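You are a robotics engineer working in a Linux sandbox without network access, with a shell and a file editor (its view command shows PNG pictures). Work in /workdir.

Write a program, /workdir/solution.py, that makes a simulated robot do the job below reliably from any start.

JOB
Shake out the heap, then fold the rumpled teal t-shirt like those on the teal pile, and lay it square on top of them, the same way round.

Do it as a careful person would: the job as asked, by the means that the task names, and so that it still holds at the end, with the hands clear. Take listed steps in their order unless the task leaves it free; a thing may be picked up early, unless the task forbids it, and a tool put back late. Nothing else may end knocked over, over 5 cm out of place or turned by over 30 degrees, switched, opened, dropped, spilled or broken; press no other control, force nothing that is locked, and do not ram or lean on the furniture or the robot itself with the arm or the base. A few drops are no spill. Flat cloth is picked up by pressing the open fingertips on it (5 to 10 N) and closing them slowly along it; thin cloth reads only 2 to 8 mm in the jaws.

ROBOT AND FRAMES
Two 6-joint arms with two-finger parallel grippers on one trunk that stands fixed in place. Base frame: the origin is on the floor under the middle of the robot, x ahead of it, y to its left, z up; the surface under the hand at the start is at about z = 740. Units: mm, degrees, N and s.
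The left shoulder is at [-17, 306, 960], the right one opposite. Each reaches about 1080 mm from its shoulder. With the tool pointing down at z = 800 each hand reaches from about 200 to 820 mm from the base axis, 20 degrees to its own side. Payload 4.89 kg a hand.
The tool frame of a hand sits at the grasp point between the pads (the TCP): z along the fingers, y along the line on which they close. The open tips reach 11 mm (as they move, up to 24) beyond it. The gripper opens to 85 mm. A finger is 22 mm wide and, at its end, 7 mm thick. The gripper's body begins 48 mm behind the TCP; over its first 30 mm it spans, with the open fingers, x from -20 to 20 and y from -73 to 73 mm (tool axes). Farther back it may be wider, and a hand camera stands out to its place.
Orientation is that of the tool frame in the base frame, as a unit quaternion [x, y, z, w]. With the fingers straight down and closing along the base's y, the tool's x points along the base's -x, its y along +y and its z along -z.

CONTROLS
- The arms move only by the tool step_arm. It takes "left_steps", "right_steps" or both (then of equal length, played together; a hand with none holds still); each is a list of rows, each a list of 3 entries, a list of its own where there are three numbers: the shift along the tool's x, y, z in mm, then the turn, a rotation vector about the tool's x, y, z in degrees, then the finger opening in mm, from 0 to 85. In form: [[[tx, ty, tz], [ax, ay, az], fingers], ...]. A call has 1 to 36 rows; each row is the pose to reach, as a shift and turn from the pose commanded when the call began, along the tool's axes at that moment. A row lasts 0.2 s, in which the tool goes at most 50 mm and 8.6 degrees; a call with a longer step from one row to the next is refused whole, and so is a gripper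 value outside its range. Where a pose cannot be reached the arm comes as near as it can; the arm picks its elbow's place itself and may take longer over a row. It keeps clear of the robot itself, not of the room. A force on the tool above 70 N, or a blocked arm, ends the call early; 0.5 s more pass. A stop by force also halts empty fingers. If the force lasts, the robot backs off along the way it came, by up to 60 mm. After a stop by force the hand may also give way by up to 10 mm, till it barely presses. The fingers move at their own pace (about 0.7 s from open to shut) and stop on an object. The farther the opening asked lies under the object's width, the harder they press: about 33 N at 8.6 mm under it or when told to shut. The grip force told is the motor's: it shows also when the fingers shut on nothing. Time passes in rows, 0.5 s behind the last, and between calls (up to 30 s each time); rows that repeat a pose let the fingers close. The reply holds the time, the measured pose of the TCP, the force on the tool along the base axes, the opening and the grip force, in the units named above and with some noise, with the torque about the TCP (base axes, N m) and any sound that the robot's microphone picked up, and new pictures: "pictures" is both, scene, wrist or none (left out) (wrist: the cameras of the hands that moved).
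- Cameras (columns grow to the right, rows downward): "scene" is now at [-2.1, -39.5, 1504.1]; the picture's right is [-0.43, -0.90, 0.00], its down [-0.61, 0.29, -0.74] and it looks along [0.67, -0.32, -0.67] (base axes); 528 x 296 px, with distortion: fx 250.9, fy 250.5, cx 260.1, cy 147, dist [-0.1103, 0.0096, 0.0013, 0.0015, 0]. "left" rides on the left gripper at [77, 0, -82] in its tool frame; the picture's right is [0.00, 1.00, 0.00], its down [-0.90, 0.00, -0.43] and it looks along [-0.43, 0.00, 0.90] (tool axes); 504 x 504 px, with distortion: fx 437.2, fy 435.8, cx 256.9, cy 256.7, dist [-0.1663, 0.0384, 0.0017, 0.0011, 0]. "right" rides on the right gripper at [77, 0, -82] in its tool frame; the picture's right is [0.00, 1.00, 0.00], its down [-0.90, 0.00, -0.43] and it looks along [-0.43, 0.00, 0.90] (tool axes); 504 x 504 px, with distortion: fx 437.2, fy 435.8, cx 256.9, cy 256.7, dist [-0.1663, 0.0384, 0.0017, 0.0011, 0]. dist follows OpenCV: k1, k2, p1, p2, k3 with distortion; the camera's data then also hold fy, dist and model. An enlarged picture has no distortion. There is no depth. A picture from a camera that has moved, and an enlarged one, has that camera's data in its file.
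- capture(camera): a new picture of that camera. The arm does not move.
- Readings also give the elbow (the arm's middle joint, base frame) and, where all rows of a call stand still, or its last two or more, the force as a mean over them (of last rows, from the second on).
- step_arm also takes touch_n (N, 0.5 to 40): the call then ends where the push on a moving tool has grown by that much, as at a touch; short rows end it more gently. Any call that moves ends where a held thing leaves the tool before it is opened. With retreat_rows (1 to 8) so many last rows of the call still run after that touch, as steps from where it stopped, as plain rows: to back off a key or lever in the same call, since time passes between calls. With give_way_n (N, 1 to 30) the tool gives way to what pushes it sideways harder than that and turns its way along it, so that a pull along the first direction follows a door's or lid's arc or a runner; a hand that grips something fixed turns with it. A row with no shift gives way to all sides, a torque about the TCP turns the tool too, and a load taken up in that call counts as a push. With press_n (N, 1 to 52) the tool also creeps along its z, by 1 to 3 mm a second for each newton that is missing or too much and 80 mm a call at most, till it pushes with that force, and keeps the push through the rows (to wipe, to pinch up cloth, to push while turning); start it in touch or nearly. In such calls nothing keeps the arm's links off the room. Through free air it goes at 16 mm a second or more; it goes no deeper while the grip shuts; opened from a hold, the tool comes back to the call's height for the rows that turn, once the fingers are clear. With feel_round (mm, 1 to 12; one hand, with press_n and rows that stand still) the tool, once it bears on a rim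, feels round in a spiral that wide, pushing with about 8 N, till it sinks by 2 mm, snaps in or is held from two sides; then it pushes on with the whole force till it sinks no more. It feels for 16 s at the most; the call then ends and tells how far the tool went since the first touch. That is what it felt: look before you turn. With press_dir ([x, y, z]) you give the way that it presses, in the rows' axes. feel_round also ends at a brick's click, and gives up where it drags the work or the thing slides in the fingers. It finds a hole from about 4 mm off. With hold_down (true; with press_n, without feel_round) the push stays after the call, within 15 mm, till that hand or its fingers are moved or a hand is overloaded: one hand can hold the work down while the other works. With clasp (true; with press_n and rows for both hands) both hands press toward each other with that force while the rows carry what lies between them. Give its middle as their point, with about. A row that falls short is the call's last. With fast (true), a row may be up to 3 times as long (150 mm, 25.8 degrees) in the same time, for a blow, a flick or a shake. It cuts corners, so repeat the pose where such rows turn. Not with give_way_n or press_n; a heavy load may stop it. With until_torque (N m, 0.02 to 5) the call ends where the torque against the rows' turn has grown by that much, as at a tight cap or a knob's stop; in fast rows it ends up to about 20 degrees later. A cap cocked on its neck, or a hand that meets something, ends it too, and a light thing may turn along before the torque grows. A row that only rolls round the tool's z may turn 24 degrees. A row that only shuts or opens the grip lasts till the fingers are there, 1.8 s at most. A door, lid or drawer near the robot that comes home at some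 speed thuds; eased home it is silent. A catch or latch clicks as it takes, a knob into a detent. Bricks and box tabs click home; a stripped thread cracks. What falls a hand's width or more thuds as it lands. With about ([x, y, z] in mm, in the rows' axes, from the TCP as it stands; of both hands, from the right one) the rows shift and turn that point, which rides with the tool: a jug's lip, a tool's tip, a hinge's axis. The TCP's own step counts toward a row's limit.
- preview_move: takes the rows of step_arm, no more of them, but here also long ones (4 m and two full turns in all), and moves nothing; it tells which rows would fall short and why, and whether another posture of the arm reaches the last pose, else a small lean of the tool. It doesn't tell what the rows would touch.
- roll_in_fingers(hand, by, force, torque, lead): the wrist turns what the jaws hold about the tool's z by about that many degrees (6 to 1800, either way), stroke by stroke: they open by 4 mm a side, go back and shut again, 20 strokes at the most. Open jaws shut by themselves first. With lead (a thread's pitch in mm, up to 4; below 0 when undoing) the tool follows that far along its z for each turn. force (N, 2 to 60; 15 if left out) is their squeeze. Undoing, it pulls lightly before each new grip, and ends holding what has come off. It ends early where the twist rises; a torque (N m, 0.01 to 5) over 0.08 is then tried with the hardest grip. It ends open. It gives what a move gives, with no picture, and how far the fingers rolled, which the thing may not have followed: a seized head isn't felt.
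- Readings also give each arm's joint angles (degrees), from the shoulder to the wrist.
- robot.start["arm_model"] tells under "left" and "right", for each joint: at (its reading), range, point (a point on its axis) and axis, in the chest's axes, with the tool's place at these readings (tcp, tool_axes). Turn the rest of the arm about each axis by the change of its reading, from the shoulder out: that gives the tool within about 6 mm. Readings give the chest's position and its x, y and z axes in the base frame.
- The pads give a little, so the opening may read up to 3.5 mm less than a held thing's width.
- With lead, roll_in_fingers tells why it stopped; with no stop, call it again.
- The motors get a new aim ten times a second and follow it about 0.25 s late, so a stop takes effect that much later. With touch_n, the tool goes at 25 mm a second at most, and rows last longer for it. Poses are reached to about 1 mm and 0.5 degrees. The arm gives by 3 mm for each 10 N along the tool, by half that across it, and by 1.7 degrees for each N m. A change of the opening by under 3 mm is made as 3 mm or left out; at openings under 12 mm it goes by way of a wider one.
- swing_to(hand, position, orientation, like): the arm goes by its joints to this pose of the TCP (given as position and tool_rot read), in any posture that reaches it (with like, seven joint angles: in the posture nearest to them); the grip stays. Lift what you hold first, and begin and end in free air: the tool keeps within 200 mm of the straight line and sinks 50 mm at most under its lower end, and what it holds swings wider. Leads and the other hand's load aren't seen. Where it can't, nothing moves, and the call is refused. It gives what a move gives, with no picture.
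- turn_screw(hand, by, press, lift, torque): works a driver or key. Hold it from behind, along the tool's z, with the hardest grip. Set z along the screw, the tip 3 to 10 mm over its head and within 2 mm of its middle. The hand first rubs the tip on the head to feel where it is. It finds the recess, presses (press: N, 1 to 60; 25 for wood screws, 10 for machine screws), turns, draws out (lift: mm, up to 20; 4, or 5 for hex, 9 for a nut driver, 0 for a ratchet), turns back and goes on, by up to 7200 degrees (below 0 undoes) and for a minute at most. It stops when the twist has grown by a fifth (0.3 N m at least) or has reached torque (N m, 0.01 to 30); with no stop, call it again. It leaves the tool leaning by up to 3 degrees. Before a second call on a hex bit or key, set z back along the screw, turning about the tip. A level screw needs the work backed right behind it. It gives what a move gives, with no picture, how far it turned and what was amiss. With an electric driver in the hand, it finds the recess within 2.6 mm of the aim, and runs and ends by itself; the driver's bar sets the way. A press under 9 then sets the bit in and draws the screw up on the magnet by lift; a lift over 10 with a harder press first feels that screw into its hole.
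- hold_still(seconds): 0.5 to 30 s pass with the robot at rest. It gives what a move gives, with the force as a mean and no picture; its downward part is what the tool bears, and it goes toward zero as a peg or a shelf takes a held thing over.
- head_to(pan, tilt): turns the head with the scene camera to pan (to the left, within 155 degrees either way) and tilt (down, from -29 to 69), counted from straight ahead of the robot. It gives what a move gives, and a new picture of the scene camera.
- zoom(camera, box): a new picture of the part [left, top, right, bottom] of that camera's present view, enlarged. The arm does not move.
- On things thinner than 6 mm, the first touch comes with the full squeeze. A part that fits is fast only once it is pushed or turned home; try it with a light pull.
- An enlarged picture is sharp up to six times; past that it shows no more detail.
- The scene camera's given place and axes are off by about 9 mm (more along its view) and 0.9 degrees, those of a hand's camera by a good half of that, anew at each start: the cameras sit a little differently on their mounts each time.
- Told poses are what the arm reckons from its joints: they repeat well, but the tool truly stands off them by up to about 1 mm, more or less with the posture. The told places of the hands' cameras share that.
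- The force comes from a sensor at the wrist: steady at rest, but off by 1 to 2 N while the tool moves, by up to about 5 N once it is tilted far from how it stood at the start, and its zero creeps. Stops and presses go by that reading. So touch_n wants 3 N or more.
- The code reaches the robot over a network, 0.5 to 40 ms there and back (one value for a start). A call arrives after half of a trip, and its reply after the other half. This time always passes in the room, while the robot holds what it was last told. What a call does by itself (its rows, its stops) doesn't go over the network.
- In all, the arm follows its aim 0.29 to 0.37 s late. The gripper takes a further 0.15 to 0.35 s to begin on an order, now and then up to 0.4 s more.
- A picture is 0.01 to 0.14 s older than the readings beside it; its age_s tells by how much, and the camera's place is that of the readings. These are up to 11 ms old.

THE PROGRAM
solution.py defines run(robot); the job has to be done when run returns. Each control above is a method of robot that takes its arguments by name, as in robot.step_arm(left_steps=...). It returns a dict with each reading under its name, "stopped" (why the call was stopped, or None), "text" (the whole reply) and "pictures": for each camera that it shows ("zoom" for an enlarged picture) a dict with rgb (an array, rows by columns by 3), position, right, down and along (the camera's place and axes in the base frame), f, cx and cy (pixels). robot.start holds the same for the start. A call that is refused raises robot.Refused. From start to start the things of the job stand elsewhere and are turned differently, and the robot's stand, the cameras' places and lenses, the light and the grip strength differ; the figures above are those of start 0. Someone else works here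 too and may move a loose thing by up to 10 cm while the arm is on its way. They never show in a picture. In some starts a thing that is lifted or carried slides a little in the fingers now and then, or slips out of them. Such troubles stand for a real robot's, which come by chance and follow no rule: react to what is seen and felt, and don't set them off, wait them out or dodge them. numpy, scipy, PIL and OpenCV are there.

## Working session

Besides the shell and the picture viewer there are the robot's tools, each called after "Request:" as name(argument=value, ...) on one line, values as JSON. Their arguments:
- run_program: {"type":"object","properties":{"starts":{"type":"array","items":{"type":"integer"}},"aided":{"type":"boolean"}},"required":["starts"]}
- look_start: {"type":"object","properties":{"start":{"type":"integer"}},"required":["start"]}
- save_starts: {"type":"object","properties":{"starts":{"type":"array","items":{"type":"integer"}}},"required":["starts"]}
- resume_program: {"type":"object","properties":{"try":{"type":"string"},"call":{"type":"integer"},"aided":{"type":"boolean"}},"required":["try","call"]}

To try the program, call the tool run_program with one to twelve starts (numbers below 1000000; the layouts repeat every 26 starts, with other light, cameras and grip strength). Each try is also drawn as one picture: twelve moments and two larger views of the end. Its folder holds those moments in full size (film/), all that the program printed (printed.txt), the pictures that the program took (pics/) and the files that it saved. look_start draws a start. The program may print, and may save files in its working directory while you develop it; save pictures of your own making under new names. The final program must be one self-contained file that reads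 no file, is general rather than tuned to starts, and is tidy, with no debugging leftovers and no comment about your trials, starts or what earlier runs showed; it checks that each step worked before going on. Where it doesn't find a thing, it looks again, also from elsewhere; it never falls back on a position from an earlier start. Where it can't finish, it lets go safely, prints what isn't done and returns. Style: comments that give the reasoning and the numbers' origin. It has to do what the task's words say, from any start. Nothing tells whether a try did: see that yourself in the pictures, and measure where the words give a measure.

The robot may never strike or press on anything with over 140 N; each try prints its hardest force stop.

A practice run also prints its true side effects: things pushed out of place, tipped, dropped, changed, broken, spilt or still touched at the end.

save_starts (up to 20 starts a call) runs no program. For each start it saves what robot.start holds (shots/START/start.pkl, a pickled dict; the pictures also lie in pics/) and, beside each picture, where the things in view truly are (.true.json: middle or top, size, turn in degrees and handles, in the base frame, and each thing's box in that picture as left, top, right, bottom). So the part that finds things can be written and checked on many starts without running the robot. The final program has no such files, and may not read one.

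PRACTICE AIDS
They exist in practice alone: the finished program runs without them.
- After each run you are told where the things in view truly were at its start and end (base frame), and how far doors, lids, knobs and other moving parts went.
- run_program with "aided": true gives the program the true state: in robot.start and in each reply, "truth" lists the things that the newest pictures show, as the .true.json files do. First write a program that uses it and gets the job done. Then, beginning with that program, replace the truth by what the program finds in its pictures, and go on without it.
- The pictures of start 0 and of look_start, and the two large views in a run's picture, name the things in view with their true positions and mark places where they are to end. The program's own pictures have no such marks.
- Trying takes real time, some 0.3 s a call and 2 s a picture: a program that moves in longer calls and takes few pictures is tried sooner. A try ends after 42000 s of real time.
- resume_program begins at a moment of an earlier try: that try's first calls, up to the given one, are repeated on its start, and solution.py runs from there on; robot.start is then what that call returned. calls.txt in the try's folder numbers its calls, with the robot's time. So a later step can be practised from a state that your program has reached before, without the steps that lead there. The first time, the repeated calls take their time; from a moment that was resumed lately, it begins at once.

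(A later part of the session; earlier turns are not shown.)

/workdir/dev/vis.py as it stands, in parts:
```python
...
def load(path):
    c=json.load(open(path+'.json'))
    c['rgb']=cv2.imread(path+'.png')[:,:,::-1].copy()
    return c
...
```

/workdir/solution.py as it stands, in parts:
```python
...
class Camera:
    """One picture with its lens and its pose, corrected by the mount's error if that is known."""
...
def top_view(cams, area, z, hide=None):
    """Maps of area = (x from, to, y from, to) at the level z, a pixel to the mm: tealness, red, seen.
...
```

View /workdir/view/b.png

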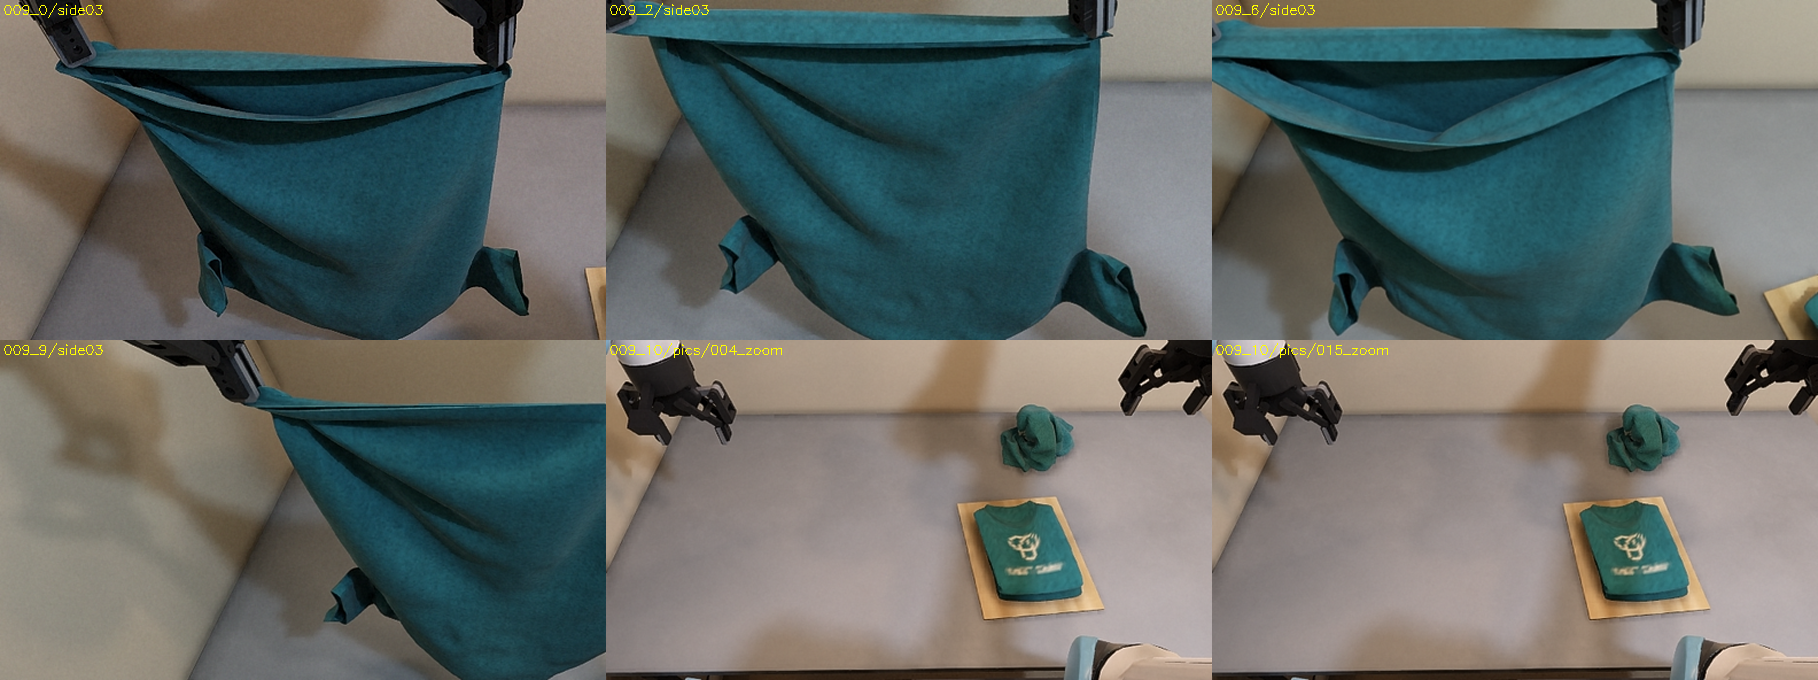

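```bash
cd /workdir; cat > /tmp/c.py <<'E'
import glob,cv2,numpy as np
def T(rgb):
    rgb=rgb.astype(np.float32); return (rgb[...,1]-rgb[...,0])/(rgb[...,1]+rgb[...,0]+10)
def st(f):
    im=cv2.GaussianBlur(cv2.imread(f)[:,:,::-1],(0,0),1); t=T(im); m=cv2.erode((t>0.14).astype(np.uint8),np.ones((5,5)))>0
    rest=t[(t<0.1)&(im.max(2)>60)]
    return 'cloth %s rest %s'%(np.percentile(t[m],[2,20,50,90]).round(2) if m.any() else None,np.percentile(rest,[10,50,90,99]).round(2))
for k in (0,1,2,3,6,8,9,10,11,13,14,15):
    d=f'runs/009_start{k}/pics/'
    print(k,'zoom',st(d+'015_zoom.png'),'| R',st(sorted(glob.glob(d+'*right.png'))[-1]),'| L',st(sorted(glob.glob(d+'*left.png'))[-1]))
E
python3 /tmp/c.py; grep -h -A0 '^calibrate\|^pile' runs/009_start*/printed.txt | cut -c1-190
```

```text
0 zoom cloth [0.15 0.2  0.31 0.42] rest [-0.07 -0.03  0.    0.02] | R cloth [0.21 0.3  0.33 0.35] rest [-0.07 -0.05 -0.    0.02] | L cloth [0.21 0.31 0.34 0.37] rest [-0.06 -0.03 -0.01  0.  ]
1 zoom cloth [0.15 0.24 0.32 0.38] rest [-0.07 -0.03 -0.02  0.06] | R cloth [0.22 0.25 0.28 0.32] rest [-0.05 -0.03  0.01  0.02] | L cloth [0.24 0.27 0.31 0.35] rest [-0.03 -0.01  0.01  0.02]
2 zoom cloth [0.16 0.33 0.38 0.43] rest [-0.02  0.01  0.02  0.03] | R cloth [0.19 0.26 0.31 0.33] rest [-0.05 -0.03  0.    0.01] | L cloth [0.31 0.38 0.39 0.4 ] rest [-0.02  0.01  0.02  0.04]
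3 zoom cloth [0.16 0.17 0.3  0.39] rest [-0.09 -0.06 -0.03  0.04] | R cloth [0.19 0.29 0.33 0.37] rest [-0.05  0.01  0.04  0.04] | L cloth [0.18 0.24 0.3  0.35] rest [-0.06 -0.05 -0.01  0.01]
6 zoom cloth [0.23 0.31 0.36 0.41] rest [-0.04  0.01  0.02  0.03] | R cloth [0.22 0.25 0.27 0.3 ] rest [-0.08 -0.06 -0.01 -0.01] | L cloth [0.21 0.26 0.29 0.32] rest [-0.06 -0.03 -0.01  0.  ]
8 zoom cloth [0.16 0.19 0.32 0.43] rest [-0.05 -0.01  0.02  0.03] | R cloth [0.2  0.23 0.26 0.28] rest [-0.09 -0.07 -0.02 -0.01] | L cloth [0.22 0.27 0.3  0.33] rest [-0.07 -0.03 -0.01  0.01]
9 zoom cloth [0.16 0.27 0.36 0.42] rest [-0.04 -0.01  0.01  0.02] | R cloth [0.29 0.33 0.34 0.36] rest [-0.03  0.    0.01  0.05] | L cloth [0.28 0.34 0.36 0.39] rest [-0.    0.02  0.03  0.04]
10 zoom cloth [0.19 0.27 0.31 0.37] rest [-0.08 -0.04 -0.03  0.03] | R cloth [0.27 0.33 0.36 0.4 ] rest [-0.09 -0.04 -0.02  0.03] | L cloth [0.23 0.31 0.34 0.37] rest [-0.1  -0.06 -0.02  0.03]
11 zoom cloth [0.23 0.31 0.36 0.41] rest [-0.05 -0.01  0.    0.01] | R cloth [0.25 0.29 0.31 0.34] rest [-0.05 -0.03  0.01  0.02] | L cloth [0.24 0.29 0.32 0.35] rest [-0.04 -0.01  0.    0.02]
13 zoom cloth [0.15 0.22 0.32 0.39] rest [-0.05 -0.02  0.    0.01] | R cloth [0.22 0.26 0.3  0.33] rest [-0.05 -0.03  0.01  0.02] | L cloth [0.22 0.27 0.3  0.33] rest [-0.05 -0.02 -0.01  0.01]
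14 zoom cloth [0.16 0.3  0.35 0.42] rest [-0.07 -0.02 -0.01  0.01] | R cloth [0.23 0.27 0.29 0.32] rest [-0.06 -0.04  0.01  0.02] | L cloth [0.22 0.27 0.31 0.35] rest [-0.06 -0.04 -0.01  0.01]
15 zoom cloth [0.16 0.32 0.38 0.45] rest [-0.04  0.    0.02  0.03] | R cloth [0.22 0.25 0.27 0.31] rest [-0.08 -0.06 -0.01  0.  ] | L cloth [0.2  0.24 0.28 0.32] rest [-0.08 -0.04 -0.02 -0.01]
calibrate 4 8.0 [   0.2    2.7    7.2   -0.2   -0.3   -0.4   -6.2    1.9   -3.2   -0.3   -0.4   -0.2  372.8 -272.8  774.8]
pile 184 x 230 mm at (397, -275), turned 4.4, taper 30, overhang 5, fill 0.93 774.8 print [-24.4   4.5] [-67.9 -48.3  22.2  59.3]
--
calibrate 4 9.1 [  -3.5    0.2   -6.5   -0.2   -0.     0.2    0.3   -4.8   10.6    0.6    0.1    0.5  365.8 -248.8  784.5]
pile 183 x 226 mm at (419, -273), turned -21.8, taper 40, overhang 6, fill 0.92 784.5 print [-25.7   3.7] [-68.8 -48.8  21.2  56.9]
--
calibrate 4 3.8 [  -0.5   -0.2  -10.3    0.    -0.3    0.2    2.2   -1.2   -2.5    0.     0.2   -0.1  414.9 -267.3  781. ]
pile 179 x 226 mm at (426, -285), turned 6.0, taper 32, overhang 6, fill 0.93 781.0 print [-24.    2.4] [-68.  -48.9  22.6  55.7]
--
calibrate 4 2.9 [  -1.2   -0.8   -9.2   -0.1    0.     0.1   -2.7   -1.    -0.5    0.1   -0.1   -0.1  403.  -279.1  779.9]
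pile 180 x 227 mm at (432, -294), turned 5.5, taper 30, overhang 5, fill 0.93 779.9 print [-24.   3.] [-67.3 -48.2  22.4  56.9]
--
calibrate 4 5.6 [   1.1    0.5   -4.4   -0.1    0.2    0.1    7.8   -2.3   -0.9   -0.2    0.4    0.   412.7 -230.8  775.9]
pile 183 x 231 mm at (453, -246), turned 1.8, taper 30, overhang 5, fill 0.93 775.9 print [-23.5   3.7] [-67.3 -48.7  23.7  57.5]
--
calibrate 4 5.7 [  -0.1    2.3   -6.1   -0.3   -0.2   -0.3    4.5   -2.7   -7.7    0.2    0.3   -0.1  360.5 -266.2  778.4]
pile 184 x 229 mm at (393, -300), turned -173.9, taper -33, overhang 6, fill 0.92 778.4 print [24.1 -2.7] [-63.  -56.9  68.5  92.5]
--
calibrate 4 5.4 [   0.4   -1.9   -8.7    0.    -0.3   -0.2   -0.     3.1    6.5   -0.3    0.4    0.1  365.9 -272.9  776.7]
pile 185 x 231 mm at (398, -291), turned 2.9, taper 36, overhang 6, fill 0.92 776.7 print [-24.1   4.4] [-68.1 -48.3  23.   58.2]
--
calibrate 4 3.8 [   5.4    2.4   -5.3   -0.     0.2   -0.    -0.6   -0.9   -2.8   -0.2    0.3   -0.   389.7 -295.8  779.1]
pile 181 x 229 mm at (409, -311), turned 6.4, taper 31, overhang 5, fill 0.93 779.1 print [-24.6   3.2] [-67.5 -48.5  22.2  57.2]
--
calibrate 4 5.2 [  -2.2    5.3    2.1   -0.4    0.     0.1    0.4   -3.8    5.6    0.2    0.    -0.2  385.3 -342.6  774.9]
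pile 183 x 231 mm at (423, -346), turned 2.5, taper 31, overhang 5, fill 0.93 774.9 print [-23.8   3.6] [-67.3 -48.4  23.   59.8]
--
calibrate 4 10.5 [   4.8    0.4   -8.3   -0.1   -0.1   -0.1    5.7   -1.6   -9.7   -0.3   -0.5   -0.1  392.2 -256.1  780.2]
pile 181 x 227 mm at (415, -274), turned 22.3, taper 27, overhang 5, fill 0.94 780.2 print [-25.8   3.1] [-70.  -49.1  21.5  56.9]
--
calibrate 4 2.0 [  -0.6    0.3    1.1    0.1   -0.1    0.    -3.    -0.5    2.8   -0.4    0.     0.   361.9 -358.5  780.3]
pile 183 x 228 mm at (398, -368), turned -15.9, taper 38, overhang 7, fill 0.93 780.3 print [-25.4   4.8] [-68.7 -49.2  22.4  60.2]
--
calibrate 4 8.9 [  -7.5   -2.3   -2.2   -0.1   -0.3   -0.1   -0.1    2.5  -14.    -0.1   -0.1    0.1  383.1 -291.5  782.5]
pile 183 x 228 mm at (409, -304), turned -8.6, taper 36, overhang 9, fill 0.93 782.5 print [-25.1   3.3] [-67.4 -49.8  21.9  58.5]
```

```bash
cd /workdir; cat > /tmp/c.py <<'E'
import glob,cv2,numpy as np,json,sys
def T(rgb):
    rgb=rgb.astype(np.float32); return (rgb[...,1]-rgb[...,0])/(rgb[...,1]+rgb[...,0]+10)
rows=[]
for f in sorted(glob.glob('runs/009*/pics/*.png'))+sorted(glob.glob('shots/*/pics/*.png')):
    im=cv2.GaussianBlur(cv2.imread(f)[:,:,::-1],(0,0),1); t=T(im); m=cv2.morphologyEx((t>0.14).astype(np.uint8),cv2.MORPH_OPEN,np.ones((3,3)))
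    n,l,s,_=cv2.connectedComponentsWithStats(m); rest=im[(t<0.1)&(im.max(2)>60)]; ref=np.median(rest,0)
    for i in range(1,n):
        if s[i,4]>300:
            c=np.median(im[l==i],0); rows.append((np.median(t[l==i]),(c[2]-c[1])/(c[2]+c[1]),c[2]/ref[2],c[0]/ref[0],'zoom' in f or 'scene' in f))
r=np.array(rows)
im=np.full((500,1000,3),255,np.uint8)
for a,b,c,d,z in r:
    cv2.circle(im,(int(a*1000),int(250-b*1200)),2,(0,0,255) if z else (255,0,0)); cv2.circle(im,(500+int(a*1000),int(500-c*250)),2,(0,0,255) if z else (255,0,0))
for x in (.2,.26,.3): cv2.line(im,(int(x*1000),0),(int(x*1000),500),(0,0,0)); cv2.line(im,(500+int(x*1000),0),(500+int(x*1000),500),(0,0,0))
cv2.line(im,(0,250),(1000,250),(0,0,0))
cv2.imwrite('view/a.png',im)
E
python3 /tmp/c.py; cat > /tmp/d.py <<'E'
import sys,json,cv2,numpy as np,importlib.util
sp=importlib.util.spec_from_file_location('sol','solution.py'); S=importlib.util.module_from_spec(sp); sp.loader.exec_module(S)
f='runs/009_start10/pics/015_zoom'; pic=json.load(open(f+'.json')); print(pic); pic['rgb']=cv2.imread(f+'.png')[:,:,::-1].copy()
t,_,_=S.top_view([S.Camera(pic)],(190,990,-890,590),765)
print(np.median(t[440:560,520:640]))
E
python3 /tmp/d.py
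```

```text
{'position': [0.2, 0.1, 1490.7], 'right': [0.0, -1.0, 0.0001], 'down': [-0.7667, -0.0001, -0.642], 'along': [0.642, 0.0, -0.7667], 'f': 353.2, 'cx': 250.5, 'cy': 127.3, 'age_s': 0.033}
0.2631579
```

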